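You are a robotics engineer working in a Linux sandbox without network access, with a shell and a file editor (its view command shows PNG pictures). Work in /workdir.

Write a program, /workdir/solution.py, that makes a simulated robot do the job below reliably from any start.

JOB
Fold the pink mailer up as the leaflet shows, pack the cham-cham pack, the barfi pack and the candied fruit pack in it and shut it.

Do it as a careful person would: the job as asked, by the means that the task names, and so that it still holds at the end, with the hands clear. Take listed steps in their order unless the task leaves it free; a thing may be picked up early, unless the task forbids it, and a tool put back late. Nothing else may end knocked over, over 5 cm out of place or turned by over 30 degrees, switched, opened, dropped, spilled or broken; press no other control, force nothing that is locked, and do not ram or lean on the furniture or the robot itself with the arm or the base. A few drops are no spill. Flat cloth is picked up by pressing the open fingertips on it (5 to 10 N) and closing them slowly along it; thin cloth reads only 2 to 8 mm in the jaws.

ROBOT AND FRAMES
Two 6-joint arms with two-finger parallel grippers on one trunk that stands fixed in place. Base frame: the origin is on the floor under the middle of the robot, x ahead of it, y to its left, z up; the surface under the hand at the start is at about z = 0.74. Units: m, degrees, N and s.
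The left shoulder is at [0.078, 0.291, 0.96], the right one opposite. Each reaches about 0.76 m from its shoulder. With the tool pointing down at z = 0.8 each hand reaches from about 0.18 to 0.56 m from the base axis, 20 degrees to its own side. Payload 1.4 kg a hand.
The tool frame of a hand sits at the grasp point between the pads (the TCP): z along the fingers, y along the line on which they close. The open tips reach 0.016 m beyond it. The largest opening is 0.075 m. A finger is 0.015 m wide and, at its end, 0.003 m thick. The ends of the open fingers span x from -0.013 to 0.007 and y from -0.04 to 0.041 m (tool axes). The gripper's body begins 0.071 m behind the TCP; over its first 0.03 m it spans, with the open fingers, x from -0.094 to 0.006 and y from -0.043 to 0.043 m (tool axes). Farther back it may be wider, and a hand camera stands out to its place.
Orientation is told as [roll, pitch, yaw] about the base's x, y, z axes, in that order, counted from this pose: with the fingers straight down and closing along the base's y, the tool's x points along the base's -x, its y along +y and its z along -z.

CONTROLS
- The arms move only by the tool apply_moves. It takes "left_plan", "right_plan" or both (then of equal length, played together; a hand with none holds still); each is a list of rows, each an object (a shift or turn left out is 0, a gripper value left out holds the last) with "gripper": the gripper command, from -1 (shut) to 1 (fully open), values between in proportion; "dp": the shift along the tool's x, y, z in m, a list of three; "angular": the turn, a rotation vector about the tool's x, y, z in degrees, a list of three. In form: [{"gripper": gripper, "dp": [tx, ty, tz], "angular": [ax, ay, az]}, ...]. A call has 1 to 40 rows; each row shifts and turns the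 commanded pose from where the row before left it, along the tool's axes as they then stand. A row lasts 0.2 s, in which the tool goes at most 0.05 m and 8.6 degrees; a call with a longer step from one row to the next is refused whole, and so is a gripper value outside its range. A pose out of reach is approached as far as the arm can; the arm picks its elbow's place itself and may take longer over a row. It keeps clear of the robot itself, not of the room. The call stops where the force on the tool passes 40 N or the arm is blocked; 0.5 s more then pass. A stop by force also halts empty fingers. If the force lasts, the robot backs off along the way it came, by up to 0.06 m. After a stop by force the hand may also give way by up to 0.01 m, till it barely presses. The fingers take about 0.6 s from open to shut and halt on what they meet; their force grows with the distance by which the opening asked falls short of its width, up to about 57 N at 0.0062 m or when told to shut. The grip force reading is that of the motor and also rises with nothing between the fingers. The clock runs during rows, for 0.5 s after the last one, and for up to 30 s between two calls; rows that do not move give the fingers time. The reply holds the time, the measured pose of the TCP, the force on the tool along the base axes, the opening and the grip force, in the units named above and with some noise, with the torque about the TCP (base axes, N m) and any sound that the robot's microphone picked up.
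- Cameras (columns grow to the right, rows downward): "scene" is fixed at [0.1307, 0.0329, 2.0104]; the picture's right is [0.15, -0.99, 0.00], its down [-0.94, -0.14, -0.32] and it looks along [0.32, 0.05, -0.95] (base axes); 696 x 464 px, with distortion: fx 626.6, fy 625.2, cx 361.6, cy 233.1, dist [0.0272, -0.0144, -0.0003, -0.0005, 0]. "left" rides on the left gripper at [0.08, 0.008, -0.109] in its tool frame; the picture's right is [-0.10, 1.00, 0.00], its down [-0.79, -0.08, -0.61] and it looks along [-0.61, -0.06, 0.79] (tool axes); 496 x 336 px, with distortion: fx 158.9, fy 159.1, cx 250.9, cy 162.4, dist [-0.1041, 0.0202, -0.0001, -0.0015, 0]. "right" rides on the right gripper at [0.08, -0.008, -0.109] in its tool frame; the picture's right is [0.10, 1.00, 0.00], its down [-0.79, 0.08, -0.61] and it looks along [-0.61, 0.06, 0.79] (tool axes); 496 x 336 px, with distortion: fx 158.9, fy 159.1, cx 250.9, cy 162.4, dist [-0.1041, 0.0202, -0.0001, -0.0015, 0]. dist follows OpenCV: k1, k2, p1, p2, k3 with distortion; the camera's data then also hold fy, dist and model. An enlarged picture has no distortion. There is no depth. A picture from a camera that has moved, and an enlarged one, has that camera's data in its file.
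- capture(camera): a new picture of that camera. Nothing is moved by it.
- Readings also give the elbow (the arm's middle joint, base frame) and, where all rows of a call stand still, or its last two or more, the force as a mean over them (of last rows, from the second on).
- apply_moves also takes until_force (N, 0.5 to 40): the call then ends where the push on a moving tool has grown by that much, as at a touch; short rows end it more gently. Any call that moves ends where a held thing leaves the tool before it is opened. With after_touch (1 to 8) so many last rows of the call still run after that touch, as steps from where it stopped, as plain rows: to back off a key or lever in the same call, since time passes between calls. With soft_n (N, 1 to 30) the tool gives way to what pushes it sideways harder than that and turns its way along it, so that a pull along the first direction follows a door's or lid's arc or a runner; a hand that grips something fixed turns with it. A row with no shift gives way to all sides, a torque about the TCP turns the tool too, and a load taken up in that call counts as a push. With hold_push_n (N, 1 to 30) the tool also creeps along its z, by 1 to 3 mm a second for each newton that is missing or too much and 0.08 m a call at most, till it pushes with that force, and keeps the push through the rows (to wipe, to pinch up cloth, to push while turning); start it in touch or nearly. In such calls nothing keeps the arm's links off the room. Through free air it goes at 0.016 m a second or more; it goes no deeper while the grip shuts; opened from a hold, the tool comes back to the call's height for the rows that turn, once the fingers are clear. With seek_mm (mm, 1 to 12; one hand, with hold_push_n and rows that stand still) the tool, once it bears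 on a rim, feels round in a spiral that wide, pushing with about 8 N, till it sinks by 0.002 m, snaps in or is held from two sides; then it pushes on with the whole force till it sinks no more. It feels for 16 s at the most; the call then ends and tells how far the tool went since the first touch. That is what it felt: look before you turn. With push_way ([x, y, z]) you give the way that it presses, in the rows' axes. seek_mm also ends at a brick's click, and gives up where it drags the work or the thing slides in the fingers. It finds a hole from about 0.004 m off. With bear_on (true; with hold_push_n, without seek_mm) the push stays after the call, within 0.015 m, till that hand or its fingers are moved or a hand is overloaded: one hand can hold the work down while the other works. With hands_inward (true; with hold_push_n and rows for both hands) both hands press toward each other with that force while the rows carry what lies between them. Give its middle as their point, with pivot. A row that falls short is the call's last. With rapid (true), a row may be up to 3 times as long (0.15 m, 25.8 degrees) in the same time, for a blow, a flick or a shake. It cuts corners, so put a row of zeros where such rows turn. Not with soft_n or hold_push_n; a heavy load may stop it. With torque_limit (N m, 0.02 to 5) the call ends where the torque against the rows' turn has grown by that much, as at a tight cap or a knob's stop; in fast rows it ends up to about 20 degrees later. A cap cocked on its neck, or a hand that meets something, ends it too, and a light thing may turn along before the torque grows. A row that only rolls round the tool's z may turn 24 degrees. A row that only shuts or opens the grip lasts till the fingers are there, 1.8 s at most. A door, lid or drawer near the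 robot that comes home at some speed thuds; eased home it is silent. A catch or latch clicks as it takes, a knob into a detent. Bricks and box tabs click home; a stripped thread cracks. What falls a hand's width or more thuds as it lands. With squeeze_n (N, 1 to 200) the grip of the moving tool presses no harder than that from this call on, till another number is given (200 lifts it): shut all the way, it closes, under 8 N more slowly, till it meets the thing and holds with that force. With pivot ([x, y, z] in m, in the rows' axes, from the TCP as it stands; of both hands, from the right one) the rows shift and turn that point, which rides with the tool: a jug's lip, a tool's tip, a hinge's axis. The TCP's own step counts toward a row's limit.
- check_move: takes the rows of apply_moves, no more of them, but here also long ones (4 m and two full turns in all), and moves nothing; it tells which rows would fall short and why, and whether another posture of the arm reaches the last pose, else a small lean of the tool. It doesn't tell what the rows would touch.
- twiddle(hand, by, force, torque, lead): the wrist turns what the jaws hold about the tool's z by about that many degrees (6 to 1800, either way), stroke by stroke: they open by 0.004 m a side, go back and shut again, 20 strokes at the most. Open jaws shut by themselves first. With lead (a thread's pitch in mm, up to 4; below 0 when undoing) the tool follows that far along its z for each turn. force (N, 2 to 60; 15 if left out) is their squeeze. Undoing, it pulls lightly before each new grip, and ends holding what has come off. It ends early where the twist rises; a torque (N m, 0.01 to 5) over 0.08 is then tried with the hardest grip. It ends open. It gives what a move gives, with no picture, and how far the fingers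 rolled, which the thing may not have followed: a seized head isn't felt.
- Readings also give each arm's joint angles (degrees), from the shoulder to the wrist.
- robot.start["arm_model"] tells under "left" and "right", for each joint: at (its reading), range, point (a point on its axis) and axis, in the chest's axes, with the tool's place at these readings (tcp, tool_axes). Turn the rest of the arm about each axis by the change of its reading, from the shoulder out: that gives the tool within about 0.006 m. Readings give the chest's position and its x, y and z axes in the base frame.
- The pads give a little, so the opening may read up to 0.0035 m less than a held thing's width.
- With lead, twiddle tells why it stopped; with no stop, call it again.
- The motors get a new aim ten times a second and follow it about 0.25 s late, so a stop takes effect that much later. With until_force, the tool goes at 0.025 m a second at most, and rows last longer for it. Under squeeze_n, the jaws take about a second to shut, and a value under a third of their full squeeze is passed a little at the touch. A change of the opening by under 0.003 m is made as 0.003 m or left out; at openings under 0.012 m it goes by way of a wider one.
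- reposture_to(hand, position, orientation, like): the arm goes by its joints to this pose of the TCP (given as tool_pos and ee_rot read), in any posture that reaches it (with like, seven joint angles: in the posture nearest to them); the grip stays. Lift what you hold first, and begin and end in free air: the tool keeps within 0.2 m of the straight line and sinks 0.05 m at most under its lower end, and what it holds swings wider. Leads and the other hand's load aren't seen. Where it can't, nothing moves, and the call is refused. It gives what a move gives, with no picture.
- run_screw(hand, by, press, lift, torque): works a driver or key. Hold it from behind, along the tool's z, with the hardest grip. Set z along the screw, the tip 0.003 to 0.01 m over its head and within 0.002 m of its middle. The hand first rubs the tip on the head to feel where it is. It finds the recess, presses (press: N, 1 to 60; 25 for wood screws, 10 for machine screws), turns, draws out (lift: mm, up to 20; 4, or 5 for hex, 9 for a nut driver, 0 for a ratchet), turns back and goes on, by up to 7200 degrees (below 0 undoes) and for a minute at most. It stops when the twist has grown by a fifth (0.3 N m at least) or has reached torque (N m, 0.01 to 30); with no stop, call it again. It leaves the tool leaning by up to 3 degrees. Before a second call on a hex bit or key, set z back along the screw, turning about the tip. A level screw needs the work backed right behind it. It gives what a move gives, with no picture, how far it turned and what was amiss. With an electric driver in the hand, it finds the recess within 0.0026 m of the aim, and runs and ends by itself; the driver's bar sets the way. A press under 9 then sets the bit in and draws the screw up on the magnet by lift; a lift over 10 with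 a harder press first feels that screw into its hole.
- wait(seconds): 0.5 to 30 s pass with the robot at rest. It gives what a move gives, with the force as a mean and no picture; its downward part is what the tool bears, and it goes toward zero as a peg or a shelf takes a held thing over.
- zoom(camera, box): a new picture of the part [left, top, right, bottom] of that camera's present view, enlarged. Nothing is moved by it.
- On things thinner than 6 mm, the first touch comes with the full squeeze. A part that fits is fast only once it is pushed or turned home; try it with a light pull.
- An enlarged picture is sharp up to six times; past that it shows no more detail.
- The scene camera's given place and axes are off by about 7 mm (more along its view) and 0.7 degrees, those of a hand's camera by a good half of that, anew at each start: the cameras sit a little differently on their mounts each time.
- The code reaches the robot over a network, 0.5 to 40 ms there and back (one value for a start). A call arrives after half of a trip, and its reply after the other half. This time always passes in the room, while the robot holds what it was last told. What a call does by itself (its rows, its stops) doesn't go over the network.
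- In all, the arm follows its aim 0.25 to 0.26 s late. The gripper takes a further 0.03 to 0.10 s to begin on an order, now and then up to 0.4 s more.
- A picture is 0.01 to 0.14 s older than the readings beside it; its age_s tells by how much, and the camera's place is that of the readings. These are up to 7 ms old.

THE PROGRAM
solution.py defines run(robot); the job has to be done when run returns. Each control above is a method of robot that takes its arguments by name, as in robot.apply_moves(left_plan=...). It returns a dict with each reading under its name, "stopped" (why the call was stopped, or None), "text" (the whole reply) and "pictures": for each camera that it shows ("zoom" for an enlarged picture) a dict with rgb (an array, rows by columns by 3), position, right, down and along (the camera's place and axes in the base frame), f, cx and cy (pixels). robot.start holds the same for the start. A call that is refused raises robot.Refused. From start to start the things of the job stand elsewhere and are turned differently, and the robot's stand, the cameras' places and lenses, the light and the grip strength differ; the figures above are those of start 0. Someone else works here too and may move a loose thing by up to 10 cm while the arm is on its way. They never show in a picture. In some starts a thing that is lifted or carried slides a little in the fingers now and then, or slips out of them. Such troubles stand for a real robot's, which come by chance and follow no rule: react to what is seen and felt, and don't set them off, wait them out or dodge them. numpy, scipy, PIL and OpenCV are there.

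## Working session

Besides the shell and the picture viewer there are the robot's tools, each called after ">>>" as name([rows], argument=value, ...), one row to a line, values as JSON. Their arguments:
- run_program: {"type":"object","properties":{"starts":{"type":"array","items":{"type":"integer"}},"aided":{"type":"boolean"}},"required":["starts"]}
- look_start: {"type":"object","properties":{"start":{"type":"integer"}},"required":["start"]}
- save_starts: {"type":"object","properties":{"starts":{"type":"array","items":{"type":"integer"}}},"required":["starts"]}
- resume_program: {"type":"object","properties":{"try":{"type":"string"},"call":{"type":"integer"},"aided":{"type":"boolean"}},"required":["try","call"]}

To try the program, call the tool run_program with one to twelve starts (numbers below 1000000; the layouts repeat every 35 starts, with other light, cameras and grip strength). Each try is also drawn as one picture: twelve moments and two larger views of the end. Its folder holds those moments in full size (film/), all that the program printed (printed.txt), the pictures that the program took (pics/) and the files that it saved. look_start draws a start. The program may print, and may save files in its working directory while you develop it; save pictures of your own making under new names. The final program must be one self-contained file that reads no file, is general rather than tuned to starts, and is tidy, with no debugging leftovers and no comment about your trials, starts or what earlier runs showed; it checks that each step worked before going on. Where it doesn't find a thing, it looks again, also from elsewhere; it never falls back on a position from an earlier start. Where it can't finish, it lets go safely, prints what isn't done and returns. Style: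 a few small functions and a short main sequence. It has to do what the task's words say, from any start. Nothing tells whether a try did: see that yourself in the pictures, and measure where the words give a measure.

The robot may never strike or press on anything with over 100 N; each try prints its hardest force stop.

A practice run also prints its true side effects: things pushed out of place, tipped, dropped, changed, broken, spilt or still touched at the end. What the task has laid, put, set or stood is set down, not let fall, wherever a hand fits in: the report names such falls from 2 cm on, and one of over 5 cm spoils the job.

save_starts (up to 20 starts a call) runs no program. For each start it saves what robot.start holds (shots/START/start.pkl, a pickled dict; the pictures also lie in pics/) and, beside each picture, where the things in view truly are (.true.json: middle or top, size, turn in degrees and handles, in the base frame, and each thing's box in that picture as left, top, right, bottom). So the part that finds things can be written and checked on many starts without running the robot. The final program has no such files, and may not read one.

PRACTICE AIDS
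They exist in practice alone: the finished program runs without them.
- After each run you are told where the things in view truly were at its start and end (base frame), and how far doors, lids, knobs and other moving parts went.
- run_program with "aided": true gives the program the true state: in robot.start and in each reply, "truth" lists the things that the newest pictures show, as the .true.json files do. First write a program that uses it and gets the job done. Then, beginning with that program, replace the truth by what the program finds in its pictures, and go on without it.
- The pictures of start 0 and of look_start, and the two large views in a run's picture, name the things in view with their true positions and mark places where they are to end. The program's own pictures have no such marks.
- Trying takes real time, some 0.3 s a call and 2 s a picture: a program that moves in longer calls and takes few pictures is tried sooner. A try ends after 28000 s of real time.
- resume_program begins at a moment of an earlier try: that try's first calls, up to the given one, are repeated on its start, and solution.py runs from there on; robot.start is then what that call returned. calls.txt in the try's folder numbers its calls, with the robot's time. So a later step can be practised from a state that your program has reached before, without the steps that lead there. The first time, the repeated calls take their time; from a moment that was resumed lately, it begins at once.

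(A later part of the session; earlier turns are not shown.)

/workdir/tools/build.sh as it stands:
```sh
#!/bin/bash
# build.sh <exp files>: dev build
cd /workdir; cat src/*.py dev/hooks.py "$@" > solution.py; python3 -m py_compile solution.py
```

```bash
cd /workdir; cat src/b_model.py src/e_work.py; cat dev/hooks.py
```

```text
# ---------------------------------------------------------------- the mailer

def panels():
    """Name -> (parent, a point of the crease, its axis, outline) in the flat blank, parents first."""
    def both(half):
        return half + [(-u, v) for u, v in half[::-1]]

    ear = [(85, 55), (130, 55), (133.5, 59), (133.5, 92.3), (109, 106.7), (85, 107.4)]
    result = {
        "floor": (None, (0, 0), X, both([(88.3, -51.5), (88.3, 51.5)])),
        "front": ("floor", (0, -51.5), -X, both([(4, -99.6), (8.8, -103.5), (10.5, -109.3), (86, -109.3), (86, -51.5)])),
        "back": ("floor", (0, 51.5), X, both([(86, 51.5), (86, 110)])),
        "lid": ("back", (0, 109.5), X, both([(78, 110), (78, 209.5)])),
        "flap": ("lid", (0, 209), X, both([(73, 209.5), (73, 242), (70.3, 252), (63, 259.6), (53, 262.3)])),
    }
    for s in (1, -1):
        def side(outline):
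            return [(s * u, v) for u, v in outline[::s]]

        result.update({
            ("front ear", s): ("front", (s * 85, 0), -s * Y, side([(u, -v) for u, v in ear[::-1]])),
            ("back ear", s): ("back", (s * 85, 0), -s * Y, side(ear)),
            ("wing", s): ("lid", (s * 76.7, 0), -s * Y, side(
                [(78, 112.7), (93, 118), (106.5, 130), (126.5, 155.7), (126.5, 186.3), (78, 203.3)])),
            ("outer", s): ("floor", (s * 88.3, 0), -s * Y, side([(88.3, -53), (147, -53), (147, 53), (88.3, 53)])),
            ("top", s): (("outer", s), (s * 146.4, 0), -s * Y, side([(147, -49.2), (153.2, -49), (153.2, 49), (147, 49.2)])),
            ("inner", s): (("top", s), (s * 153.2, 0), -s * Y, side([(153.2, -49), (210.6, -46.3), (210.6, 46.3), (153.2, 49)])),
        })
    return {name: (parent, np.array([*point, CARD / 2]), axis, np.array(outline, float))
            for name, (parent, point, axis, outline) in result.items()}


PANELS = panels()


def inside(outline, points):
    """Which of the points lie in the polygon."""
    (ax, ay), (bx, by) = outline.T, np.roll(outline, -1, 0).T
    x, y = points[..., 0, None], points[..., 1, None]
    crossing = ((ay > y) != (by > y)) & (x < ax + (y - ay) * (bx - ax) / (by - ay + 1e-9))
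    return crossing.sum(-1) % 2 == 1


def on_blank(points):
    return np.any([inside(outline, points) for *_, outline in PANELS.values()], 0)


def rim(outline, spacing):
    """Points along a polygon's sides, clear of the corners, with their outward normals."""
    points, normals = [], []
    for a, b in zip(outline, np.roll(outline, -1, 0)):
        length = np.linalg.norm(b - a)
        if length > 6:
            along = (b - a) / length
            for t in np.linspace(2.5, length - 2.5, int(length / spacing) + 1):
                points.append([*(a + t * along), 0])
                normals.append([along[1], -along[0], 0])
    return np.array(points), np.array(normals)


def blank_rim():
    points, normals = (np.vstack(part) for part in zip(*(rim(p[3], 5) for p in PANELS.values())))
    free = ~on_blank(points + 4 * normals) & ~on_blank(points + 1.5 * normals)
    return points[free] + CARD * Z, normals[free]


BLANK_RIM = blank_rim()


def on_table(x, y, angle):
    return pose([x, y, TABLE], rot(angle * Z))


def angle_of(frame):
    return np.degrees(np.arctan2(frame[1, 0], frame[0, 0]))


class Box:
    """Where the mailer stands and how far each crease is folded."""

    def __init__(self, frame, angles=None):
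        self.frame, self.angles = frame, dict.fromkeys(PANELS, 0.0) | (angles or {})

    def bent(self, angles):
        return Box(self.frame, self.angles | angles)

    def following(self, hand):
        """The same mailer, shifted by as much as a hand that grips it stands off its aim."""
        return Box(pose((hand.tips() - hand.tips(hand.goal))[:3, 3] * [1, 1, 0]) @ self.frame, self.angles)

    def panel(self, name):
        """Pose that takes a panel from its place in the flat blank to where it is now."""
        parent, point, axis, _ = PANELS[name]
        return self.frame if parent is None else self.panel(parent) @ turn_about(point, axis * self.angles[name])

    def at(self, point, name="floor"):
        return place(self.panel(name), point)

    def way(self, vector, name="floor"):
        return self.panel(name)[:3, :3] @ np.asarray(vector, float)

    def local(self, point, name):
        """Where a point of a panel is in the mailer's frame."""
        return place(inverse(self.frame), self.at(point, name))

    def solids(self):
        """The corners of each panel."""
        frames = {None: self.frame}
        for name, (parent, point, axis, outline) in PANELS.items():
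            frames[name] = frames[parent] @ turn_about(point, axis * self.angles[name])
            yield place(frames[name], np.column_stack([outline, np.full(len(outline), CARD - 0.5)]))


def flat(frame):
    return list(Box(frame).solids())


def cuboid(frame, size):
    return place(frame, [[x, y, z] for x in (-0.5, 0.5) for y in (-0.5, 0.5) for z in (0, 1)] * np.array(size))


class Pack:
    """A pack: its size along u, v and z and its spot once packed, its colour on the table and in the mailer, its pose."""

    def __init__(self, name, size, spot, colour, shaded):
        self.name, self.size, self.spot, self.colour, self.shaded, self.frame = name, size, spot, colour, shaded, None

    def solids(self, frame=None):
        return [cuboid(self.frame if frame is None else frame, self.size)]


def packs():
    return [Pack("cham-cham pack", (100, 45, 24), (9, 13, 3), tinted(40, 75, 0.36, 35, 0.18), tinted(31, 80, 0.36, 0)),
            Pack("barfi pack", (75, 40, 20), (-29, 12, 27), tinted(148, 203, 0.26, 200), tinted(100, 203, 0.22, 0)),
            Pack("candied fruit pack", (40, 55, 20), (43, 11, 27), tinted(2, 39, 0.4, 0, 0.18), tinted(2, 30, 0.45, 0))]


# ---------------------------------------------------------------- the work place

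BLANK_CENTRE = np.array([0, 45, 0])
PRY_SPOT = np.array([45, -119, 0])  # a fingertip comes down here and must not catch on the table's edge


def lookouts(hand, box):
    """Poses for a look at the mailer from its side and from the front, the better one first."""
    upright = box.angles["back"] > 30
    x, y = np.clip(box.at([0, 35, 0])[:2], [330, -60], [480, 110])
    beside = aim([x, y + hand.side * 170, TABLE + 230 + 60 * upright],
                 [(x - 300) / 800 + 0.22 * upright, -0.58 * hand.side, -1], hand.side * Y)
    before = aim([max(x - 70, 330), y + hand.side * 215, TABLE + 190], [0.21, 0, -1], -X)
    return [before, beside] if upright else [beside, before]


class Work:
    """The robot at its table, with what it has seen of the mailer, the packs and the room round them."""

    def __init__(self, rig):
        blank, self.views = calibrate(rig)
        self.rig, self.box, self.loose, self.others = rig, Box(blank), packs(), np.zeros(GRID.shape[:2], bool)
        table = mosaic(self.views, bare, 0) > 0.45
        edge = GRID[0, (table[abs(GRID[:, 0, 1]) < 350].mean(0) > 0.25).argmax(), 0]
        self.brink = GRID[..., 0] <= edge + 10
        for pack in self.loose:
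            self.locate(pack, self.views)
        known = footprint(flat(blank), 12) | footprint([pack.solids()[0] for pack in self.loose], 20)
        self.others = things(self.views, ~table & ~known & ~self.brink)
        right = GRID[self.others & (abs(GRID[..., 0] - 380) < 130) & (GRID[..., 1] < -150)][:, 1].max(initial=-650)
        y = np.clip(right + 275, 0, 50)
        sites = [on_table(400 - d, max(y, d / 2), np.clip(d - 86, -86, -40)) for d in (0, -30, -60, *range(5, 60, 5))]
        self.front_site = self.farthest([site for site in sites if abs(place(site, PRY_SPOT)[0] - edge) > 25])
        self.ear_site = self.farthest([on_table(x, y, -90) for x in range(385, 320, -5)])
        self.turning_centre = self.farthest_centre()
        self.tray_site = on_table(405, np.clip(right + 335, 0, 95), -90)

    def farthest(self, sites):
        """The first of these places for the flat blank that the things behind it leave free, or else the last."""
        return next((site for site in sites if not (footprint(flat(site), 5) & self.others).any()), sites[-1])

    def farthest_centre(self):
        """A place for the blank's centre where it has room to turn."""
        centre, room = place(self.front_site, BLANK_CENTRE), clearance(self.others)
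        while centre[0] > 340 and room[cell_of(centre)] < 235:
            centre -= 5 * X
        return centre

    def round_lid(self, hand, target):
        """Poses that lead from a pose behind the upright lid out to its side; none for a pose elsewhere."""
        u, v, z = place(inverse(self.box.frame), target[:3, 3])
        if self.box.angles["back"] < 70 or v < 70:
            return []
        points = [[-hand.side * max(-hand.side * u, 220), at, max(z, 110)] for at in (v, 70)]
        poses = [pose(self.box.at(point), target[:3, :3]) for point in points]
        return [via for via in poses if hand.posture_for(via) is not None]

    def travel(self, targets, grip=None):
        """Take hands through free air to a pose, or through a list of them, and round the lid where they pass it."""
        routes = {}
        for hand, poses in targets.items():
            routes[hand], last = [], hand.tips(hand.goal)
            for target in poses if isinstance(poses, list) else [poses]:
                out, back = self.round_lid(hand, last), self.round_lid(hand, target)
                routes[hand] += ([] if out and back else out + back[::-1]) + [target]
                last = target
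        self.rig.travel(routes, grip)

    def look(self, expected=None):
        """Draw the hands back and fit the mailer to their pictures; expected holds the angles of creases just worked on."""
        hands, guess = self.rig.hands, self.box.bent(expected or {})
        for choice in (0, 1):
            self.attempt(Work.travel, {hand: lookouts(hand, guess)[choice] for hand in hands}, dict.fromkeys(hands, 0))
            self.views = self.views[:2 * choice] + [self.rig.view(hand) for hand in hands]
            self.box, agreed = fit_box(self.views, guess, list(expected or {}), self.others | self.brink)
            if agreed > 0.88:
                return
        if agreed < 0.5:
            raise Failed("the mailer does not look as it should")

    def find(self, pack, views, reach=None):
        """Search pictures for a pack, on the whole table or within reach of its last place; tells whether it is there.

        A match counts for less where other things have been seen, far from the mailer and far from the pack's last place.
        """
        free = ~self.brink & (footprint(pack.solids(), reach) if reach else True)
        doubt = 0.35 * (clearance(~self.others) > 10) + ramp(np.linalg.norm(GRID - self.box.frame[:3, 3], axis=-1), 500, 900)
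        if pack.frame is not None and not reach:
            doubt -= 0.1 * footprint(pack.solids(), 100)
        evidence = np.where(free, mosaic(views, pack.colour, pack.size[2] * 0.7) - doubt, -1)
        evidence += 0.3 * footprint(pack.solids()) if reach else 0
        cover, fits = list(self.box.solids()) * (self.box.angles["back"] > 30), [(None, 0.4)]
        for _ in range(1 if reach else 4):
            rough = search(evidence, pack.solids, range(0, 180, 12))[0]
            evidence[footprint(pack.solids(rough), 40)] = -1
            for colour in (pack.colour, pack.shaded):
                frame, agreed = fit_pack(views, pack, rough, colour, cover)
                fits.append((frame, np.where(free, agreed - doubt, 0)[cell_of(frame[:3, 3])]))
            frame, agreed = max(fits, key=itemgetter(1))
            if agreed > 0.7:
                break
        if frame is not None:
            turned = pack.frame is not None and abs(wrap(angle_of(frame) - angle_of(pack.frame))) > 90
            pack.frame = shifted(frame, [0, 0, 180 * turned])
            self.others &= ~footprint(pack.solids(), 10)
        return frame is not None

    def locate(self, pack, views, reach=None):
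        """Find a pack in these pictures, or else look for it all over the table from one place after another."""
        places, more = [(330, 250, 0), (400, 330, 25), (330, 200, -25), (290, 380, 0)], []
        while not (self.find(pack, more) if more else views and self.find(pack, views, reach)):
            if not places:
                raise Failed(f"the {pack.name} is nowhere to be seen")
            x, y, turn = places.pop(0)
            self.travel({h: aim([x, h.side * y, TABLE + 200], -Z, rot(h.side * turn * Z) @ -X) for h in self.rig.hands})
            more += map(self.rig.view, self.rig.hands)

    def attempt(self, action, *arguments):
        """Carry out an action; if the robot cannot finish it, its hands let go and draw back. Tells whether it finished."""
        try:
            action(self, *arguments)
            return True
        except (Failed, self.rig.robot.Refused):
            release(self.rig)
            return False

    def perform(self, expected, action, *arguments):
        """Attempt an action and look at the outcome; expected holds the angles that it should leave."""
        done = self.attempt(action, *arguments)
        self.look(expected if done else {name: self.box.angles[name] for name in expected})
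        return done


def release(rig):
    """Open both hands and take them up and away from the work."""
    for hand in rig.hands:
        try:
            rig.move({hand: hand.tips()}, grip={hand: min(75, hand.width + 20)}, rest=2, squeeze_n=200)
            rig.back_off([hand], 40, np.clip(TABLE + 110 - hand.tips()[2, 3], 0, 60))
            rig.move({hand: pose(hand.side * np.clip(200 - hand.side * hand.tips()[1, 3], 0, 70) * Y) @ hand.tips(hand.goal)})
        except (Failed, rig.robot.Refused):
            continue


# ---------------------------------------------------------------- fingertips

def lean(frame, point, s, out, back, camera=-Y):
    """Fingertip pose at a point of the mailer, the wrist leaning out to side s and back toward the robot."""
    return frame @ aim(point, [-s * slope(out), slope(back), -1], camera)


def lowest(target):
    """The same pose, shifted so that the lowest corner of the shut fingertips takes the place of their middle."""
    return target @ pose(np.sign(target[2, :3]) * [6, 2.5, 0])


def by_pad(target, behind, opening):
    """The same pose, shifted so that the pad on the side `behind` takes the place of the fingertips' middle."""
    return target @ pose([6 * np.clip(6 * target[2, 0], -1, 1), -np.sign(target[:3, 1] @ behind) * opening / 2, 0])


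def over(target, height=100):
    """The same pose, at least so high above the table."""
    return raised(target, max(0, TABLE + height - target[2, 3]))


def hand_on(rig, s):
    """The hand on side s of the mailer and the other one."""
    return (rig.right, rig.left)[::s]


def take_card(rig, grips):
    """Move open hands onto panels and shut them."""
    rig.move(grips, step=12)
    rig.grip(dict.fromkeys(grips, 0))
    if any(not 0.7 < hand.width < 7 for hand in grips):
        raise Failed("the card is not in the jaws")


def slide(work, paths, force, friction=0.55):
    """Press shut fingertips on something and slide it along the table; paths maps hands to lists of poses."""
    rig = work.rig
    work.travel({hand: [over(path[0], 70), raised(path[0], 20)] for hand, path in paths.items()}, grip=dict.fromkeys(paths, 0))
    rig.move({hand: [path[0], (path[0], -force * Z)] for hand, path in paths.items()}, step=10)
    rig.move({hand: [(b, force * (friction * unit(b[:3, 3] - a[:3, 3]) - Z)) for a, b in zip(path, path[1:])]
              for hand, path in paths.items()}, step=5, rest=1)
    rig.back_off(paths, up=50)


def leaning_in(hand, points, camera=None):
    """Poses of a fingertip on points, leaning toward its shoulder as far as it must to reach them, or None."""
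    inward = unit((points[0] - hand.points[0]) * [1, 1, 0])
    for tilt in range(14, 40 if camera is None else 60, 5):
        path = [lowest(aim(point, slope(tilt) * inward - Z, -X if camera is None else camera)) for point in points]
        if hand.reaches(path[0], path[len(path) // 2], path[-1], over(path[0], 70)):
            return path


# ---- dev hooks
import pickle, json, time, os, builtins, traceback, sys
np.set_printoptions(precision=1, suppress=True, linewidth=200)
_log = open('log.txt', 'w') if 'NOLOG' not in globals() else None
def log(*a, **k):
    builtins.print(*[round(float(x), 2) if isinstance(x, (float, np.floating)) else x for x in a], **k, file=_log, flush=True)
SHORT = {'front wall': 'F', 'back wall': 'B', 'lid': 'L', 'tuck flap': 'T'}
NAMES = {'front wall': 'front', 'back wall': 'back', 'lid': 'lid', 'tuck flap': 'flap'}
for _s, _k in (('left', -1), ('right', 1)):
    for _n, _m, _c in (('front ear', 'front ear', 'fe'), ('back ear', 'back ear', 'be'), ('lid wing', 'wing', 'w'), ('outer wall', 'outer', 'o'), ('wall top', 'top', 't'), ('inner wall', 'inner', 'i')):
        NAMES[f'{_s} {_n}'] = (_m, _k); SHORT[f'{_s} {_n}'] = _s[0] + _c
KEY = {NAMES[n]: SHORT[n] for n in NAMES}
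class G: work = None; spy = None; shift = np.eye(4); looks = 0; first = {}
class Spy:
    """counts calls, keeps truth"""
    def __init__(s, robot, n=0):
        s._r = robot; s.start = robot.start; s.Refused = robot.Refused; s.n = n; s.truth = {}; s.fresh = {}; s.clock = 0; s.force = {}; s.note(robot.start); G.spy = s
    def note(s, r):
        if r.get('truth'): s.fresh = {t['name'].replace('pink mailer ', ''): t for t in r['truth']}; s.truth.update(s.fresh)
        s.clock = r.get('clock', s.clock)
        for h in ('left', 'right'): s.force[h] = np.array(r.get(h + '_ft_force', s.force.get(h, np.zeros(3))))
        if r.get('stopped'): log('  STOP', s.n, r['stopped'][:90], '|', tr() if s.truth else '')
        for line in r.get('text', '').split('\n'):
            if any(w in line.lower() for w in ('sound', 'click', 'thud', 'short', 'heard')): log('  TEXT', s.n, line[:260])
    def __getattr__(s, name):
        if name.startswith('_'): raise AttributeError(name)
        def f(**k):
            try: r = getattr(s._r, name)(**k)
            except s.Refused as e:
                log('  REFUSED', s.n, str(e)[:300]); raise
            s.n += 1; s.note(r); return r
        return f
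def true_frame(t): return on_table(t['centre'][0]*1000, t['centre'][1]*1000, t['yaw'])
def tbox(t=None, f=None):
    t, f = t or G.spy.truth, f or t or G.spy.fresh
    if 'pink mailer' not in t: return None
    m = t['pink mailer']; yaw = [m['yaw']]
    for n, off in (('back wall', 0), ('front wall', 180), ('right outer wall', -90), ('left outer wall', 90)):
        if n in f and 'pink mailer' in f: yaw.append(m['yaw'] + wrap(np.degrees(np.arctan2(f[n]['axis'][1], f[n]['axis'][0])) - off - m['yaw']))
    return Box(G.shift @ on_table(m['centre'][0]*1000, m['centre'][1]*1000, np.mean(yaw)), {NAMES[n]: v['now'] for n, v in t.items() if n in NAMES})
def diff(a, b, m=360): e = inverse(b) @ a; return np.r_[e[:2, 3], (angle_of(e) + m/2) % m - m/2]
def xy(f): return f'[{f[0,3]:.0f} {f[1,3]:.0f} y{angle_of(f):.0f}]'
def angs(b): return ' '.join(f'{KEY[n]}{a:.0f}' for n, a in b.angles.items() if n in KEY and abs(a) > 0.6)
def tr():
    b = tbox()
    if b is None: return ''
    m = G.spy.truth['pink mailer']
    return f"{xy(b.frame)}{'' if m['tilt'] == 0 else ' t%d' % m['tilt']} " + angs(b)
def tpacks():
    b = tbox(); out = ''
    for n, t in G.spy.truth.items():
        if 'pack' in n:
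            p = place(G.shift, np.array(t['centre']) * 1000); l = place(inverse(b.frame), p)
            out += f" {n[:4]}" + (f"in{l.round()}y{wrap(t['yaw'] - angle_of(b.frame)):.0f}" if abs(l[0]) < 90 and abs(l[1]) < 60 else f"{p.round()}y{t['yaw']:.0f}") + (f"t{t['tilt']}" if t['tilt'] else '')
    return out
def caller():
    f = sys._getframe(2)
    while f.f_code.co_name in ('travel', 'grip', 'back_off', 'both', '<genexpr>', '<dictcomp>', '_move'): f = f.f_back
    return f'{f.f_code.co_name}:{f.f_lineno}'
_move0 = Rig.move
def _move(rig, plans, *a, **k):
    try: return _move0(rig, plans, *a, **k)
    finally:
        if G.work is not None:
            out = f'#{G.spy.n} t{G.spy.clock:.0f} {caller()} '; box = (tbox() or G.work.box).frame
            for h in plans:
                p = h.tips()[:3, 3]; e = p - h.tips(h.goal)[:3, 3]
                out += f'{h.name[0]}{place(inverse(box), p).round().astype(int).tolist()} e{(e @ box[:3, :3]).round().astype(int).tolist()} r{gap(h.tips(), h.tips(h.goal))[1]:.0f} w{h.width:.1f} '.replace(',', '')
            log(out + '| ' + tr())
Rig.move = _move
def pack_view(v):
    return v.lens, cv2.imencode('.jpg', v.rgb, [1, 96, cv2.IMWRITE_JPEG_SAMPLING_FACTOR, cv2.IMWRITE_JPEG_SAMPLING_FACTOR_444])[1], v.hand.name, v.q, v.frame, v.hand.gain
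def unpack_view(lens, jpg, name, q, frame, gain):
    import types
    v = View(dict(lens, rgb=cv2.imdecode(jpg, 1)), types.SimpleNamespace(name=name, q=q, tips=lambda q: frame, mount=np.eye(4), gain=gain)); v.name = name; return v
_view0 = View.__init__
def _view(v, picture, *a):
    _view0(v, picture, *a); v.rgb = np.ascontiguousarray(np.asarray(picture['rgb'])[..., :3]).astype(np.uint8)
View.__init__ = _view
def dump(kind, views, **more):
    if _log is None: return
    pickle.dump(dict(views=[pack_view(v) for v in views], truth=G.spy.truth, fresh=G.spy.fresh, shift=G.shift, **more), open(f'{kind}_{G.spy.n:03d}.pkl', 'wb'))
def undump(path):
    d = pickle.load(open(path, 'rb')); d['views'] = [unpack_view(*v) for v in d['views'] if v[2] != 'scene']; return d
_fit0 = fit_box
def fit_box(views, box, names=(), *a, **k):
    t0 = time.process_time(); found, agreed = _fit0(views, box, names, *a, **k)
    if _log:
        b = tbox(); dump('look', views, frame=box.frame, angles=box.angles, names=names)
        log(f'LOOK #{G.spy.n} agreed {agreed:.2f} {xy(found.frame)} moved', diff(found.frame, box.frame), *(['err', diff(found.frame, b.frame)] if b else []),
            *[f'{KEY[n]}{found.angles[n]:.0f}' + (f'/{b.angles[n]:.0f}' if b else '') for n in names], f'cpu{time.process_time() - t0:.1f}', tpacks() if b else '')
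    return found, agreed
_fitp0 = fit_pack
def fit_pack(views, pack, frame, *a, **k):
    found, agreed = _fitp0(views, pack, frame, *a, **k)
    if _log:
        t = G.spy.truth.get(pack.name)
        if len(views) < 10: dump('pack', views, frame=frame, name=pack.name)
        log(f'PACK #{G.spy.n} {pack.name[:5]} agreed {agreed:.2f} {xy(found)}', *(['err', diff(found, G.shift @ true_frame(t), 90)] if t else []))
    return found, agreed
_attempt0 = Work.attempt
def _attempt(work, action, *a, **k):
    def logged(*a):
        try: return action(*a)
        except Exception as e: log('FAILED', action.__name__, type(e).__name__, str(e)[:200]); raise
    if action.__name__ != 'travel': log('TRY', action.__name__, *[x.name if hasattr(x, 'name') else xy(x) if getattr(x, 'shape', 0) == (4, 4) else x for x in a[:2]])
    return _attempt0(work, logged, *a, **k)
Work.attempt = _attempt
_cal0 = calibrate
def calibrate(rig):
    blank, views = _cal0(rig)
    if _log:
        if 'pink mailer' in G.spy.truth: G.shift = np.eye(4); G.shift = blank @ inverse(tbox().frame)
        log('CAL', xy(blank), 'shift', diff(G.shift @ on_table(400, 0, 0), on_table(400, 0, 0)), 't', G.spy.clock, [h.offsets for h in rig.hands])
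    return blank, views
def save(work, tag):
    rig = work.rig
    d = {k: v for k, v in work.__dict__.items() if k not in ('rig', 'box', 'loose', 'views', 'packed')}
    pk = lambda ps: [{k: v for k, v in p.__dict__.items() if k not in ('colour', 'shaded')} for p in ps]
    pickle.dump(dict(n=G.spy.n, truth=G.spy.truth, shift=G.shift, hands=[h.__dict__ for h in rig.hands], rig={k: v for k, v in rig.__dict__.items() if k not in ('left', 'right', 'hands', 'robot')},
                     work=d, box=(work.box.frame, work.box.angles), loose=pk(work.loose), views=[pack_view(v) for v in work.views]), open(f'ck_{tag}.pkl', 'wb'))
    log('CHECKPOINT', tag, 'call', G.spy.n, 't', G.spy.clock, f'cpu{time.process_time():.0f}')
def load_rig(robot, d):
    rig = Rig.__new__(Rig); rig.__dict__.update(d['rig']); rig.hands = (Hand.__new__(Hand), Hand.__new__(Hand))
    for h, v in zip(rig.hands, d['hands']): h.__dict__.update(v); h.gain = v.get('gain', d['rig'].get('gains', {}).get(h.name, 1))
    rig.left, rig.right = rig.hands; rig.robot = Spy(robot, d['n']); rig.robot.truth = dict(d['truth'], **rig.robot.truth); G.shift = d['shift']
    return rig
def load(robot, path):
    d = pickle.load(open('/workdir/runs/' + path, 'rb'))
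    work = Work.__new__(Work); work.__dict__.update(d['work']); work.rig = load_rig(robot, d); work.box = Box(*d['box']); work.views = [unpack_view(*v) for v in d['views'] if v[2] != 'scene']
    work.loose = []
    if 'edge' in d['work']: work.brink = GRID[..., 0] <= work.edge + 10
    for p in packs():
        for v in d['loose']:
            if v['name'] == p.name: p.frame = v['frame']; work.loose.append(p)
    G.work = work
    return work
def sites(work): return f'edge {GRID[0,work.brink[0],0].max()-10} front {xy(work.front_site)} ear {xy(work.ear_site)} tray {xy(work.tray_site)} turn {work.turning_centre[:2].round()}'
def rebase(work, n):
    G.spy.n = n
    for h in work.rig.hands:
        h.read(work.rig.robot.start); h.goal, h.command, h.doubt, h.opening = h.q.copy(), h.reading, 1.0, h.width; h.lead, h.load = np.zeros((2, 6))
RESUME, UNTIL = None, None
def run(robot):
    t0 = time.time(); names = [s.__name__ for s in STEPS]; steps = list(STEPS); rig = None
    try:
        if RESUME:
            work = load(robot, f'{RESUME[0]}/ck_{RESUME[1]}.pkl'); steps = steps[names.index(RESUME[1]):]; rig = work.rig
        else:
            rig = Rig(Spy(robot)); G.work = work = Work(rig)
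        log('SITES', sites(work))
        for step in steps:
            save(work, step.__name__)
            if step.__name__ == UNTIL: break
            step(work)
        log('END', G.spy.clock, tr(), tpacks() if tbox() else '')
    except (Failed, robot.Refused) as e:
        log('GIVEN UP', G.spy.n, e, '|', ' > '.join(f'{f.name}:{f.lineno}' for f in traceback.extract_tb(e.__traceback__))); release(rig); print('given up:', e)
    except Exception: log(traceback.format_exc()); print('crash')
    log('real', time.time() - t0, 'cpu', time.process_time())
```

```bash
cd /workdir; grep CHECKPOINT runs/081_start22/log.txt runs/081_start44/log.txt runs/076_start53/log.txt | grep shut_lid; cat > dev/x.py <<'E'
RESUME, UNTIL = ('081_start22','shut_lid'), None
E
tools/build.sh dev/x.py; cat tools/sl.sh; cat tools/brief.sh
```

```text
runs/081_start22/log.txt:CHECKPOINT shut_lid call 361 t 789.4 cpu33
runs/081_start44/log.txt:CHECKPOINT shut_lid call 340 t 731.6 cpu32
runs/076_start53/log.txt:CHECKPOINT shut_lid call 317 t 702.8 cpu29
#!/bin/bash
# short log: sl.sh run [sed-removal set]
sed -E -e 's/ (rfe|rbe|lfe|lbe|ro|rt|ri|lo|lt|li)[0-9]+//g' /workdir/runs/$1/log.txt | grep -v "^SITES\|^CHECKP\|^real" | cut -c1-${2:-140}
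#!/bin/bash
# brief.sh run: looks, tries and failures of a run
grep -E "LOOK|TRY|FAILED|STOP|TEXT|REFUSED|GIVEN|real|CHECKPOINT|END|Error|File" /workdir/runs/$1/log.txt | sed -E 's/ cpu[0-9.]+ .*//; s/agreed //; s/ +/ /g' | cut -c1-${2:-150}
```

>>> resume_program(try="081_start22", call=361, aided=true)

```text
start 22: the program ran to its end; ended at 815 s after 10 calls; force stops 0; side effects: none; picture: runs/084_start22/film.png
truly, at the start (base frame, m): pink mailer middle [0.406, -0.029, 0.741], turned -66.0 degrees; cham-cham pack middle [0.472, -0.317, 0.752], turned -83.0 degrees; pink mailer inside top [0.409, -0.028, 0.743], turned -66.0 degrees; barfi pack middle [0.42, 0.261, 0.75], turned -99.0 degrees; candied fruit pack middle [0.394, -0.246, 0.75], turned 13.0 degrees; pink mailer left front ear middle [0.29, 0.038, 0.741], turned to -0.0 degrees (shut 90.0, open 0.0); pink mailer left wall top middle [0.346, 0.108, 0.741], turned to -0.0 degrees (shut 90.0, open 0.0); pink mailer left outer wall middle [0.359, 0.078, 0.741], turned to -0.0 degrees (shut 90.0, open 0.0); pink mailer left inner wall middle [0.333, 0.137, 0.741], turned to -0.0 degrees (shut 90.0, open 0.0); pink mailer front wall middle [0.332, -0.061, 0.741], turned to 0.0 degrees (shut 90.0, open 0.0); pink mailer left back ear middle [0.435, 0.101, 0.741], turned to 0.0 degrees (shut 90.0, open 0.0); pink mailer right front ear middle [0.376, -0.159, 0.741], turned to -0.0 degrees (shut 90.0, open 0.0); pink mailer back wall middle [0.48, 0.003, 0.741], turned to -0.0 degrees (shut 90.0, open 0.0); pink mailer right outer wall middle [0.453, -0.137, 0.741], turned to -0.0 degrees (shut 90.0, open 0.0); pink mailer right wall top middle [0.466, -0.167, 0.741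], turned to -0.0 degrees (shut 90.0, open 0.0); pink mailer left lid wing middle [0.513, 0.125, 0.741], turned to 0.0 degrees (shut 90.0, open 0.0)
truly, at the end (base frame, m): pink mailer right wall top middle [0.45, -0.111, 0.799], turned to 91.0 degrees (shut 90.0, open 0.0); pink mailer left wall top middle [0.455, 0.06, 0.799], turned to 92.8 degrees (shut 90.0, open 0.0); pink mailer right outer wall middle [0.45, -0.114, 0.771], turned to 89.5 degrees (shut 90.0, open 0.0); pink mailer right lid wing middle [0.451, -0.101, 0.776], turned to 93.7 degrees (shut 90.0, open 0.0); pink mailer left outer wall middle [0.455, 0.063, 0.771], turned to 89.5 degrees (shut 90.0, open 0.0); pink mailer right inner wall middle [0.45, -0.107, 0.771], turned to 88.3 degrees (shut 90.0, open 0.0); pink mailer left lid wing middle [0.456, 0.051, 0.776], turned to 91.2 degrees (shut 90.0, open 0.0); pink mailer left inner wall middle [0.455, 0.056, 0.771], turned to 86.5 degrees (shut 90.0, open 0.0); brass pillar sleeve middle [0.424, -0.427, 0.789], turned -90.0 degrees; pink mailer lid middle [0.453, -0.025, 0.797], turned to 91.4 degrees (shut 90.0, open 0.0); steel leg sleeve middle [0.372, -0.427, 0.773], turned -90.0 degrees; pink mailer front wall middle [0.401, -0.024, 0.77], turned to 89.1 degrees (shut 90.0, open 0.0); pink mailer tuck flap middle [0.404, -0.024, 0.769], turned to 88.2 degrees (shut 90.0, open 0.0); pink mailer back wall middle [0.503, -0.027, 0.771], turned to 91.3 degrees (shut 90.0, open 0.0); brass pillar sleeve middle [0.424, -0.482, 0.789], turned -90.0 degrees; steel leg sleeve middle [0.372, -0.482, 0.773], turned -90.0 degrees
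truly, parts that move: pink mailer left front ear turns from 90 (shut) to 0 (open) degrees: -0 at the start, -0 to -0 on the way, -0 at the end; pink mailer left wall top turns from 90 (shut) to 0 (open) degrees: -0 at the start, -0 to 92.9 on the way, 92.8 at the end; pink mailer left outer wall turns from 90 (shut) to 0 (open) degrees: -0 at the start, -0 to 89.5 on the way, 89.5 at the end; pink mailer left inner wall turns from 90 (shut) to 0 (open) degrees: -0 at the start, -0 to 86.5 on the way, 86.5 at the end; pink mailer front wall turns from 90 (shut) to 0 (open) degrees: 0 at the start, 0 to 89.5 on the way, 89.1 at the end; pink mailer left back ear turns from 90 (shut) to 0 (open) degrees: 0 at the start, 0 to 0 on the way, 0 at the end; pink mailer right front ear turns from 90 (shut) to 0 (open) degrees: -0 at the start, -0 to -0 on the way, -0 at the end; pink mailer back wall turns from 90 (shut) to 0 (open) degrees: -0 at the start, -0 to 91.3 on the way, 91.3 at the end
```

```bash
cd /workdir; tools/sl.sh 084_start22 170; cat > dev/x.py <<'E'
RESUME, UNTIL = ('081_start44','shut_lid'), None
E
tools/build.sh dev/x.py
```

```text
TRY tuck_in
#362 t794 tuck_in:1761 r[7 42 210] e[-2 -4 -1] r1 w47.6 l[-218 -50 189] e[0 1 -1] r0 w0.0 | [463 -11 y-90] F90 B90 L1 T53 rw94 lw91
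#363 t796 tuck_in:1762 r[8 45 200] e[-1 -1 1] r0 w47.6 | [463 -11 y-90] F90 B90 L1 T53 rw94 lw91
#364 t800 tuck_in:1763 r[10 15 131] e[1 -9 -7] r2 w47.8 | [463 -11 y-90] F90 B91 L12 T118 rw94 lw91
#365 t805 tuck_in:1764 r[11 -22 66] e[2 -6 -5] r1 w41.5 | [458 -12 y-90] F89 B90 L78 T120 rw94 lw91
LOOK #366 agreed 0.96 [460 -8 y-89] moved [-1.5 -6.  -0.2] err [-4.6  2.5  1. ] L78/78 cpu0.2  chamin[13.  8. 15.]y179 barfin[-30.   7.  37.]y178 candin[41.  8. 37.]y-92
#367 t809 tuck_in:1766 r[10 -29 69] e[2 3 3] r1 w48.4 | [458 -12 y-90] F89 B91 L91 T88 rw94 lw91
#368 t811 tuck_in:1768 r[9 -32 126] e[1 0 0] r1 w48.4 | [458 -12 y-90] F89 B91 L91 T88 rw94 lw91
#369 t815 logged:1911 l[-220 -48 188] e[0 1 -2] r0 w0.0 r[210 -46 191] e[0 1 1] r0 w0.0 | [458 -12 y-90] F89 B91 L91 T88 rw94 lw91
LOOK #371 agreed 0.96 [459 -13 y-90] moved [ 5.  -1.  -0.5] err [0.4 1.6 0.5] L88/91 T88/88 cpu0.3  chamin[13.  7. 15.]y179 barfin[-30.   7.  37.]y178 candin[41.  8. 37.]
END 815.3 [458 -12 y-90] F89 B91 L91 T88 rw94 lw91  chamin[13.  7. 15.]y179 barfin[-30.   7.  37.]y178 candin[41.  8. 37.]y-92
```

>>> resume_program(try="081_start44", call=340, aided=true)

```text
start 44: the program ran to its end; ended at 757 s after 10 calls; force stops 0; side effects: none; picture: runs/085_start44/film.png
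truly, at the start (base frame, m): pink mailer middle [0.311, 0.017, 0.741], turned -95.0 degrees; cham-cham pack middle [0.348, -0.258, 0.752], turned -106.0 degrees; pink mailer inside top [0.315, 0.017, 0.743], turned -95.0 degrees; barfi pack middle [0.443, 0.32, 0.75], turned -22.0 degrees; candied fruit pack middle [0.458, -0.296, 0.75], turned 144.0 degrees; pink mailer left outer wall middle [0.32, 0.135, 0.741], turned to -0.0 degrees (shut 90.0, open 0.0); pink mailer right inner wall middle [0.296, -0.163, 0.741], turned to -0.0 degrees (shut 90.0, open 0.0); pink mailer left wall top middle [0.323, 0.167, 0.741], turned to -0.0 degrees (shut 90.0, open 0.0); pink mailer left back ear middle [0.398, 0.118, 0.741], turned to 0.0 degrees (shut 90.0, open 0.0); pink mailer right wall top middle [0.299, -0.132, 0.741], turned to -0.0 degrees (shut 90.0, open 0.0); pink mailer left front ear middle [0.241, 0.131, 0.741], turned to -0.0 degrees (shut 90.0, open 0.0); pink mailer left inner wall middle [0.326, 0.198, 0.741], turned to -0.0 degrees (shut 90.0, open 0.0); pink mailer back wall middle [0.391, 0.011, 0.741], turned to -0.0 degrees (shut 90.0, open 0.0); brass pillar sleeve middle [0.324, -0.377, 0.789], turned -90.0 degrees; pink mailer right outer wall middle [0.301, -0.1, 0.741], turned to -0.0 degrees (shut 90.0, open 0.0); pink mailer right back ear middle [0.381, -0.096, 0.741], turned to 0.0 degrees (shut 90.0, open 0.0)
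truly, at the end (base frame, m): pink mailer middle [0.475, -0.004, 0.741], turned -89.0 degrees; pink mailer right wall top middle [0.476, -0.089, 0.8], turned to 90.1 degrees (shut 90.0, open 0.0); pink mailer left wall top middle [0.474, 0.081, 0.799], turned to 93.2 degrees (shut 90.0, open 0.0); pink mailer right outer wall middle [0.476, -0.092, 0.771], turned to 89.5 degrees (shut 90.0, open 0.0); pink mailer right lid wing middle [0.477, -0.08, 0.776], turned to 92.0 degrees (shut 90.0, open 0.0); pink mailer left outer wall middle [0.474, 0.085, 0.771], turned to 89.5 degrees (shut 90.0, open 0.0); pink mailer right inner wall middle [0.476, -0.085, 0.771], turned to 89.2 degrees (shut 90.0, open 0.0); pink mailer left lid wing middle [0.475, 0.073, 0.776], turned to 91.7 degrees (shut 90.0, open 0.0); pink mailer left inner wall middle [0.474, 0.078, 0.771], turned to 86.1 degrees (shut 90.0, open 0.0); brass pillar sleeve middle [0.324, -0.377, 0.789], turned -90.0 degrees; pink mailer lid middle [0.475, -0.004, 0.797], turned to 91.5 degrees (shut 90.0, open 0.0); pink mailer front wall middle [0.423, -0.005, 0.77], turned to 89.3 degrees (shut 90.0, open 0.0); steel leg sleeve middle [0.272, -0.377, 0.773], turned -90.0 degrees; brass pillar sleeve middle [0.324, -0.432, 0.789], turned -90.0 degrees; pink mailer back wall middle [0.526, -0.003, 0.771], turned to 91.2 degrees (shut 90.0, open 0.0); steel leg sleeve middle [0.272, -0.432, 0.773], turned -90.0 degrees
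truly, parts that move: pink mailer left outer wall turns from 90 (shut) to 0 (open) degrees: -0 at the start, -0 to 90.4 on the way, 89.5 at the end; pink mailer right inner wall turns from 90 (shut) to 0 (open) degrees: -0 at the start, -0 to 111 on the way, 89.2 at the end; pink mailer left wall top turns from 90 (shut) to 0 (open) degrees: -0 at the start, -0 to 98.3 on the way, 93.2 at the end; pink mailer left back ear turns from 90 (shut) to 0 (open) degrees: 0 at the start, 0 to 163.3 on the way, 89.5 at the end; pink mailer right wall top turns from 90 (shut) to 0 (open) degrees: -0 at the start, -0 to 91.7 on the way, 90.1 at the end; pink mailer left front ear turns from 90 (shut) to 0 (open) degrees: -0 at the start, -12.6 to 154.7 on the way, 89.4 at the end; pink mailer left inner wall turns from 90 (shut) to 0 (open) degrees: -0 at the start, -0 to 110.3 on the way, 86.1 at the end; pink mailer back wall turns from 90 (shut) to 0 (open) degrees: -0 at the start, -0 to 91.3 on the way, 91.2 at the end
```

```bash
cd /workdir; tools/sl.sh 085_start44 170
```

```text
TRY tuck_in
#341 t736 tuck_in:1761 r[11 51 210] e[-3 4 -1] r1 w48.3 l[-216 -41 190] e[0 1 0] r0 w0.0 | [460 -9 y-88] F90 B90 L1 T54 rw92 lw92
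#342 t738 tuck_in:1762 r[14 45 198] e[0 -2 -1] r1 w48.3 | [460 -9 y-88] F90 B90 L1 T54 rw92 lw92
#343 t742 tuck_in:1763 r[16 16 132] e[2 -8 -6] r3 w48.6 | [460 -9 y-88] F90 B91 L11 T115 rw92 lw92
#344 t747 tuck_in:1764 r[17 -31 72] e[-1 -6 0] r1 w40.2 | [465 -6 y-89] F89 B90 L74 T107 rw92 lw92
LOOK #345 agreed 0.97 [467 -4 y-89] moved [-7.   3.2 -1.5] err [-2.5  2.3  0. ] L74/74 cpu0.2  chamin[ 5. 12. 15.]y1 barfin[-28.   9.  37.]y1 candin[37.  6. 37.]y-89
#346 t751 tuck_in:1766 r[14 -31 65] e[4 0 -1] r1 w48.9 | [464 -6 y-89] F89 B91 L92 T88 rw92 lw92
#347 t753 tuck_in:1768 r[9 -30 126] e[0 1 0] r0 w49.2 | [464 -6 y-89] F89 B91 L92 T88 rw92 lw92
#348 t757 logged:1911 l[-218 -49 191] e[1 1 1] r0 w0.0 r[211 -56 191] e[0 2 1] r0 w0.0 | [464 -6 y-89] F89 B91 L92 T88 rw92 lw92
LOOK #350 agreed 0.99 [469 -8 y-89] moved [ 4.   1.  -0.5] err [ 1.5  4.3 -0.5] L90/92 T81/88 cpu0.4  chamin[ 5. 12. 15.]y1 barfin[-28.   9.  37.]y-0 candin[37.  6. 37.]y
END 757.4 [464 -6 y-89] F89 B91 L92 T88 rw92 lw92  chamin[ 5. 12. 15.]y1 barfin[-28.   9.  37.]y-0 candin[37.  6. 37.]y-89
```

```bash
cd /workdir; cat > dev/x.py <<'E'
RESUME, UNTIL = ('081_start44','shut_lid'), None
WEDGE = tuple((l, f - (12 if l > 20 else 0), *r) for l, f, *r in WEDGE)
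E
tools/build.sh dev/x.py
```

```text
(no output)
```

>>> resume_program(try="081_start44", call=340, aided=true)

```text
start 44: the program ran to its end; ended at 759 s after 11 calls; force stops 0; side effects: none; picture: runs/086_start44/film.png
truly, at the start (base frame, m): pink mailer middle [0.311, 0.017, 0.741], turned -95.0 degrees; cham-cham pack middle [0.348, -0.258, 0.752], turned -106.0 degrees; pink mailer inside top [0.315, 0.017, 0.743], turned -95.0 degrees; barfi pack middle [0.443, 0.32, 0.75], turned -22.0 degrees; candied fruit pack middle [0.458, -0.296, 0.75], turned 144.0 degrees; pink mailer left outer wall middle [0.32, 0.135, 0.741], turned to -0.0 degrees (shut 90.0, open 0.0); pink mailer right inner wall middle [0.296, -0.163, 0.741], turned to -0.0 degrees (shut 90.0, open 0.0); pink mailer left wall top middle [0.323, 0.167, 0.741], turned to -0.0 degrees (shut 90.0, open 0.0); pink mailer left back ear middle [0.398, 0.118, 0.741], turned to 0.0 degrees (shut 90.0, open 0.0); pink mailer right wall top middle [0.299, -0.132, 0.741], turned to -0.0 degrees (shut 90.0, open 0.0); pink mailer left front ear middle [0.241, 0.131, 0.741], turned to -0.0 degrees (shut 90.0, open 0.0); pink mailer left inner wall middle [0.326, 0.198, 0.741], turned to -0.0 degrees (shut 90.0, open 0.0); pink mailer back wall middle [0.391, 0.011, 0.741], turned to -0.0 degrees (shut 90.0, open 0.0); brass pillar sleeve middle [0.324, -0.377, 0.789], turned -90.0 degrees; pink mailer right outer wall middle [0.301, -0.1, 0.741], turned to -0.0 degrees (shut 90.0, open 0.0); pink mailer right back ear middle [0.381, -0.096, 0.741], turned to 0.0 degrees (shut 90.0, open 0.0)
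truly, at the end (base frame, m): pink mailer middle [0.464, -0.006, 0.741], turned -88.0 degrees; pink mailer right wall top middle [0.467, -0.091, 0.8], turned to 90.1 degrees (shut 90.0, open 0.0); pink mailer left wall top middle [0.461, 0.079, 0.799], turned to 93.2 degrees (shut 90.0, open 0.0); pink mailer right outer wall middle [0.468, -0.095, 0.771], turned to 89.5 degrees (shut 90.0, open 0.0); pink mailer left outer wall middle [0.461, 0.082, 0.771], turned to 89.5 degrees (shut 90.0, open 0.0); pink mailer right lid wing middle [0.468, -0.082, 0.776], turned to 92.0 degrees (shut 90.0, open 0.0); pink mailer right inner wall middle [0.467, -0.087, 0.771], turned to 89.2 degrees (shut 90.0, open 0.0); pink mailer left lid wing middle [0.462, 0.07, 0.776], turned to 91.7 degrees (shut 90.0, open 0.0); pink mailer left inner wall middle [0.461, 0.075, 0.771], turned to 86.1 degrees (shut 90.0, open 0.0); brass pillar sleeve middle [0.324, -0.377, 0.789], turned -90.0 degrees; pink mailer lid middle [0.464, -0.006, 0.797], turned to 91.4 degrees (shut 90.0, open 0.0); pink mailer front wall middle [0.412, -0.008, 0.77], turned to 89.1 degrees (shut 90.0, open 0.0); steel leg sleeve middle [0.272, -0.377, 0.773], turned -90.0 degrees; brass pillar sleeve middle [0.324, -0.432, 0.789], turned -90.0 degrees; pink mailer back wall middle [0.515, -0.004, 0.771], turned to 91.3 degrees (shut 90.0, open 0.0); steel leg sleeve middle [0.272, -0.432, 0.773], turned -90.0 degrees
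truly, parts that move: pink mailer left outer wall turns from 90 (shut) to 0 (open) degrees: -0 at the start, -0 to 89.5 on the way, 89.5 at the end; pink mailer right inner wall turns from 90 (shut) to 0 (open) degrees: -0 at the start, -0 to 89.2 on the way, 89.2 at the end; pink mailer left wall top turns from 90 (shut) to 0 (open) degrees: -0 at the start, -0 to 93.2 on the way, 93.2 at the end; pink mailer left back ear turns from 90 (shut) to 0 (open) degrees: 0 at the start, 0 to 0 on the way, 0 at the end; pink mailer right wall top turns from 90 (shut) to 0 (open) degrees: -0 at the start, -0 to 90.1 on the way, 90.1 at the end; pink mailer left front ear turns from 90 (shut) to 0 (open) degrees: -0 at the start, -0 to -0 on the way, -0 at the end; pink mailer left inner wall turns from 90 (shut) to 0 (open) degrees: -0 at the start, -0 to 86.1 on the way, 86.1 at the end; pink mailer back wall turns from 90 (shut) to 0 (open) degrees: -0 at the start, -0 to 91.3 on the way, 91.3 at the end
```

```bash
cd /workdir; tools/sl.sh 086_start44 150
```

```text
TRY tuck_in
#341 t737 tuck_in:1761 r[10 50 210] e[-3 3 -1] r0 w48.3 l[-216 -41 189] e[1 1 -1] r0 w0.0 | [460 -9 y-88] F90 B90 L1 T54 rw92 lw92
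#342 t738 tuck_in:1762 r[12 45 198] e[-1 -2 0] r1 w48.3 | [460 -9 y-88] F90 B90 L1 T54 rw92 lw92
#343 t742 tuck_in:1763 r[16 14 132] e[2 -11 -6] r3 w48.6 | [460 -9 y-88] F90 B91 L12 T113 rw92 lw92
  STOP 344 stopped in row 19 (right hand): the held thing left the tool; the commanded pose is now th | [454 -8 y-88] F89 B91 L72 T106 rw92 lw92
#345 t748 tuck_in:1764 r[16 -27 71] e[1 -9 -1] r2 w47.1 | [454 -8 y-88] F89 B91 L73 T106 rw92 lw92
LOOK #346 agreed 0.97 [456 -7 y-88] moved [-4.2 -8.  -0.9] err [-1.2  2.2 -0.5] L73/73 cpu0.2  chamin[ 5. 13. 15.]y1 barfin[-28.   9.  37.]y1 candin[3
#347 t752 tuck_in:1766 r[14 -29 65] e[4 2 -1] r1 w46.5 | [453 -8 y-88] F89 B91 L91 T88 rw92 lw92
#348 t755 tuck_in:1768 r[11 -30 125] e[1 2 -1] r1 w46.8 | [453 -8 y-88] F89 B91 L91 T88 rw92 lw92
#349 t759 logged:1911 l[-220 -34 187] e[-2 1 -3] r1 w0.0 r[212 -50 190] e[1 1 0] r1 w0.0 | [453 -8 y-88] F89 B91 L91 T88 rw92 lw92
LOOK #351 agreed 0.99 [457 -9 y-88] moved [2.3 1.  0. ] err [ 1.1  4.2 -0.5] L88/91 T82/88 cpu0.4  chamin[ 6. 13. 15.]y1 barfin[-28.   9.  37.]y1 cand
END 758.6 [453 -8 y-88] F89 B91 L91 T88 rw92 lw92  chamin[ 6. 13. 15.]y1 barfin[-28.   9.  37.]y1 candin[38.  8. 37.]y-89
```

```bash
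cd /workdir; cat > dev/x.py <<'E'
RESUME, UNTIL = ('081_start44','shut_lid'), None
WEDGE = tuple((l, f - (22 if l > 20 else 0), *r) for l, f, *r in WEDGE)
E
tools/build.sh dev/x.py
```

```text
(no output)
```

>>> resume_program(try="081_start44", call=340, aided=true)

```text
start 44: the program ran to its end; ended at 869 s after 56 calls; force stops 0; side effects: none; picture: runs/087_start44/film.png
truly, at the start (base frame, m): pink mailer middle [0.311, 0.017, 0.741], turned -95.0 degrees; cham-cham pack middle [0.348, -0.258, 0.752], turned -106.0 degrees; pink mailer inside top [0.315, 0.017, 0.743], turned -95.0 degrees; barfi pack middle [0.443, 0.32, 0.75], turned -22.0 degrees; candied fruit pack middle [0.458, -0.296, 0.75], turned 144.0 degrees; pink mailer left outer wall middle [0.32, 0.135, 0.741], turned to -0.0 degrees (shut 90.0, open 0.0); pink mailer right inner wall middle [0.296, -0.163, 0.741], turned to -0.0 degrees (shut 90.0, open 0.0); pink mailer left wall top middle [0.323, 0.167, 0.741], turned to -0.0 degrees (shut 90.0, open 0.0); pink mailer left back ear middle [0.398, 0.118, 0.741], turned to 0.0 degrees (shut 90.0, open 0.0); pink mailer right wall top middle [0.299, -0.132, 0.741], turned to -0.0 degrees (shut 90.0, open 0.0); pink mailer left front ear middle [0.241, 0.131, 0.741], turned to -0.0 degrees (shut 90.0, open 0.0); pink mailer left inner wall middle [0.326, 0.198, 0.741], turned to -0.0 degrees (shut 90.0, open 0.0); pink mailer back wall middle [0.391, 0.011, 0.741], turned to -0.0 degrees (shut 90.0, open 0.0); brass pillar sleeve middle [0.324, -0.377, 0.789], turned -90.0 degrees; pink mailer right outer wall middle [0.301, -0.1, 0.741], turned to -0.0 degrees (shut 90.0, open 0.0); pink mailer right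 back ear middle [0.381, -0.096, 0.741], turned to 0.0 degrees (shut 90.0, open 0.0)
truly, at the end (base frame, m): pink mailer middle [0.495, 0.029, 0.741], turned -91.0 degrees; cham-cham pack middle [0.508, 0.022, 0.755], turned -90.0 degrees; pink mailer inside top [0.499, 0.029, 0.743], turned -91.0 degrees; barfi pack middle [0.505, 0.056, 0.777], turned -90.0 degrees; candied fruit pack middle [0.502, -0.009, 0.777], turned 180.0 degrees; pink mailer left lid wing middle [0.494, 0.105, 0.812], turned to 91.6 degrees (shut 90.0, open 0.0); pink mailer left wall top middle [0.497, 0.114, 0.799], turned to 93.2 degrees (shut 90.0, open 0.0); pink mailer right lid wing middle [0.491, -0.048, 0.812], turned to 91.9 degrees (shut 90.0, open 0.0); pink mailer tuck flap middle [0.44, 0.03, 0.852], turned to 48.0 degrees (shut 90.0, open 0.0); pink mailer right wall top middle [0.494, -0.057, 0.8], turned to 90.1 degrees (shut 90.0, open 0.0); pink mailer left outer wall middle [0.497, 0.117, 0.771], turned to 89.5 degrees (shut 90.0, open 0.0); pink mailer left inner wall middle [0.497, 0.11, 0.771], turned to 86.1 degrees (shut 90.0, open 0.0); pink mailer right outer wall middle [0.494, -0.06, 0.771], turned to 89.5 degrees (shut 90.0, open 0.0); pink mailer lid middle [0.505, 0.028, 0.829], turned to 53.1 degrees (shut 90.0, open 0.0); brass pillar sleeve middle [0.324, -0.377, 0.789], turned -90.0 degrees; pink mailer front wall middle [0.444, 0.03, 0.77], turned to 90.8 degrees (shut 90.0, open 0.0)
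truly, parts that move: pink mailer left outer wall turns from 90 (shut) to 0 (open) degrees: -0 at the start, -0 to 89.5 on the way, 89.5 at the end; pink mailer right inner wall turns from 90 (shut) to 0 (open) degrees: -0 at the start, -0 to 89.2 on the way, 89.2 at the end; pink mailer left wall top turns from 90 (shut) to 0 (open) degrees: -0 at the start, -0 to 93.2 on the way, 93.2 at the end; pink mailer left back ear turns from 90 (shut) to 0 (open) degrees: 0 at the start, 0 to 0 on the way, 0 at the end; pink mailer right wall top turns from 90 (shut) to 0 (open) degrees: -0 at the start, -0 to 90.1 on the way, 90.1 at the end; pink mailer left front ear turns from 90 (shut) to 0 (open) degrees: -0 at the start, -0 to -0 on the way, -0 at the end; pink mailer left inner wall turns from 90 (shut) to 0 (open) degrees: -0 at the start, -0 to 86.1 on the way, 86.1 at the end; pink mailer back wall turns from 90 (shut) to 0 (open) degrees: -0 at the start, -0 to 91.3 on the way, 91.1 at the end
given up: the lid does not stay shut
```

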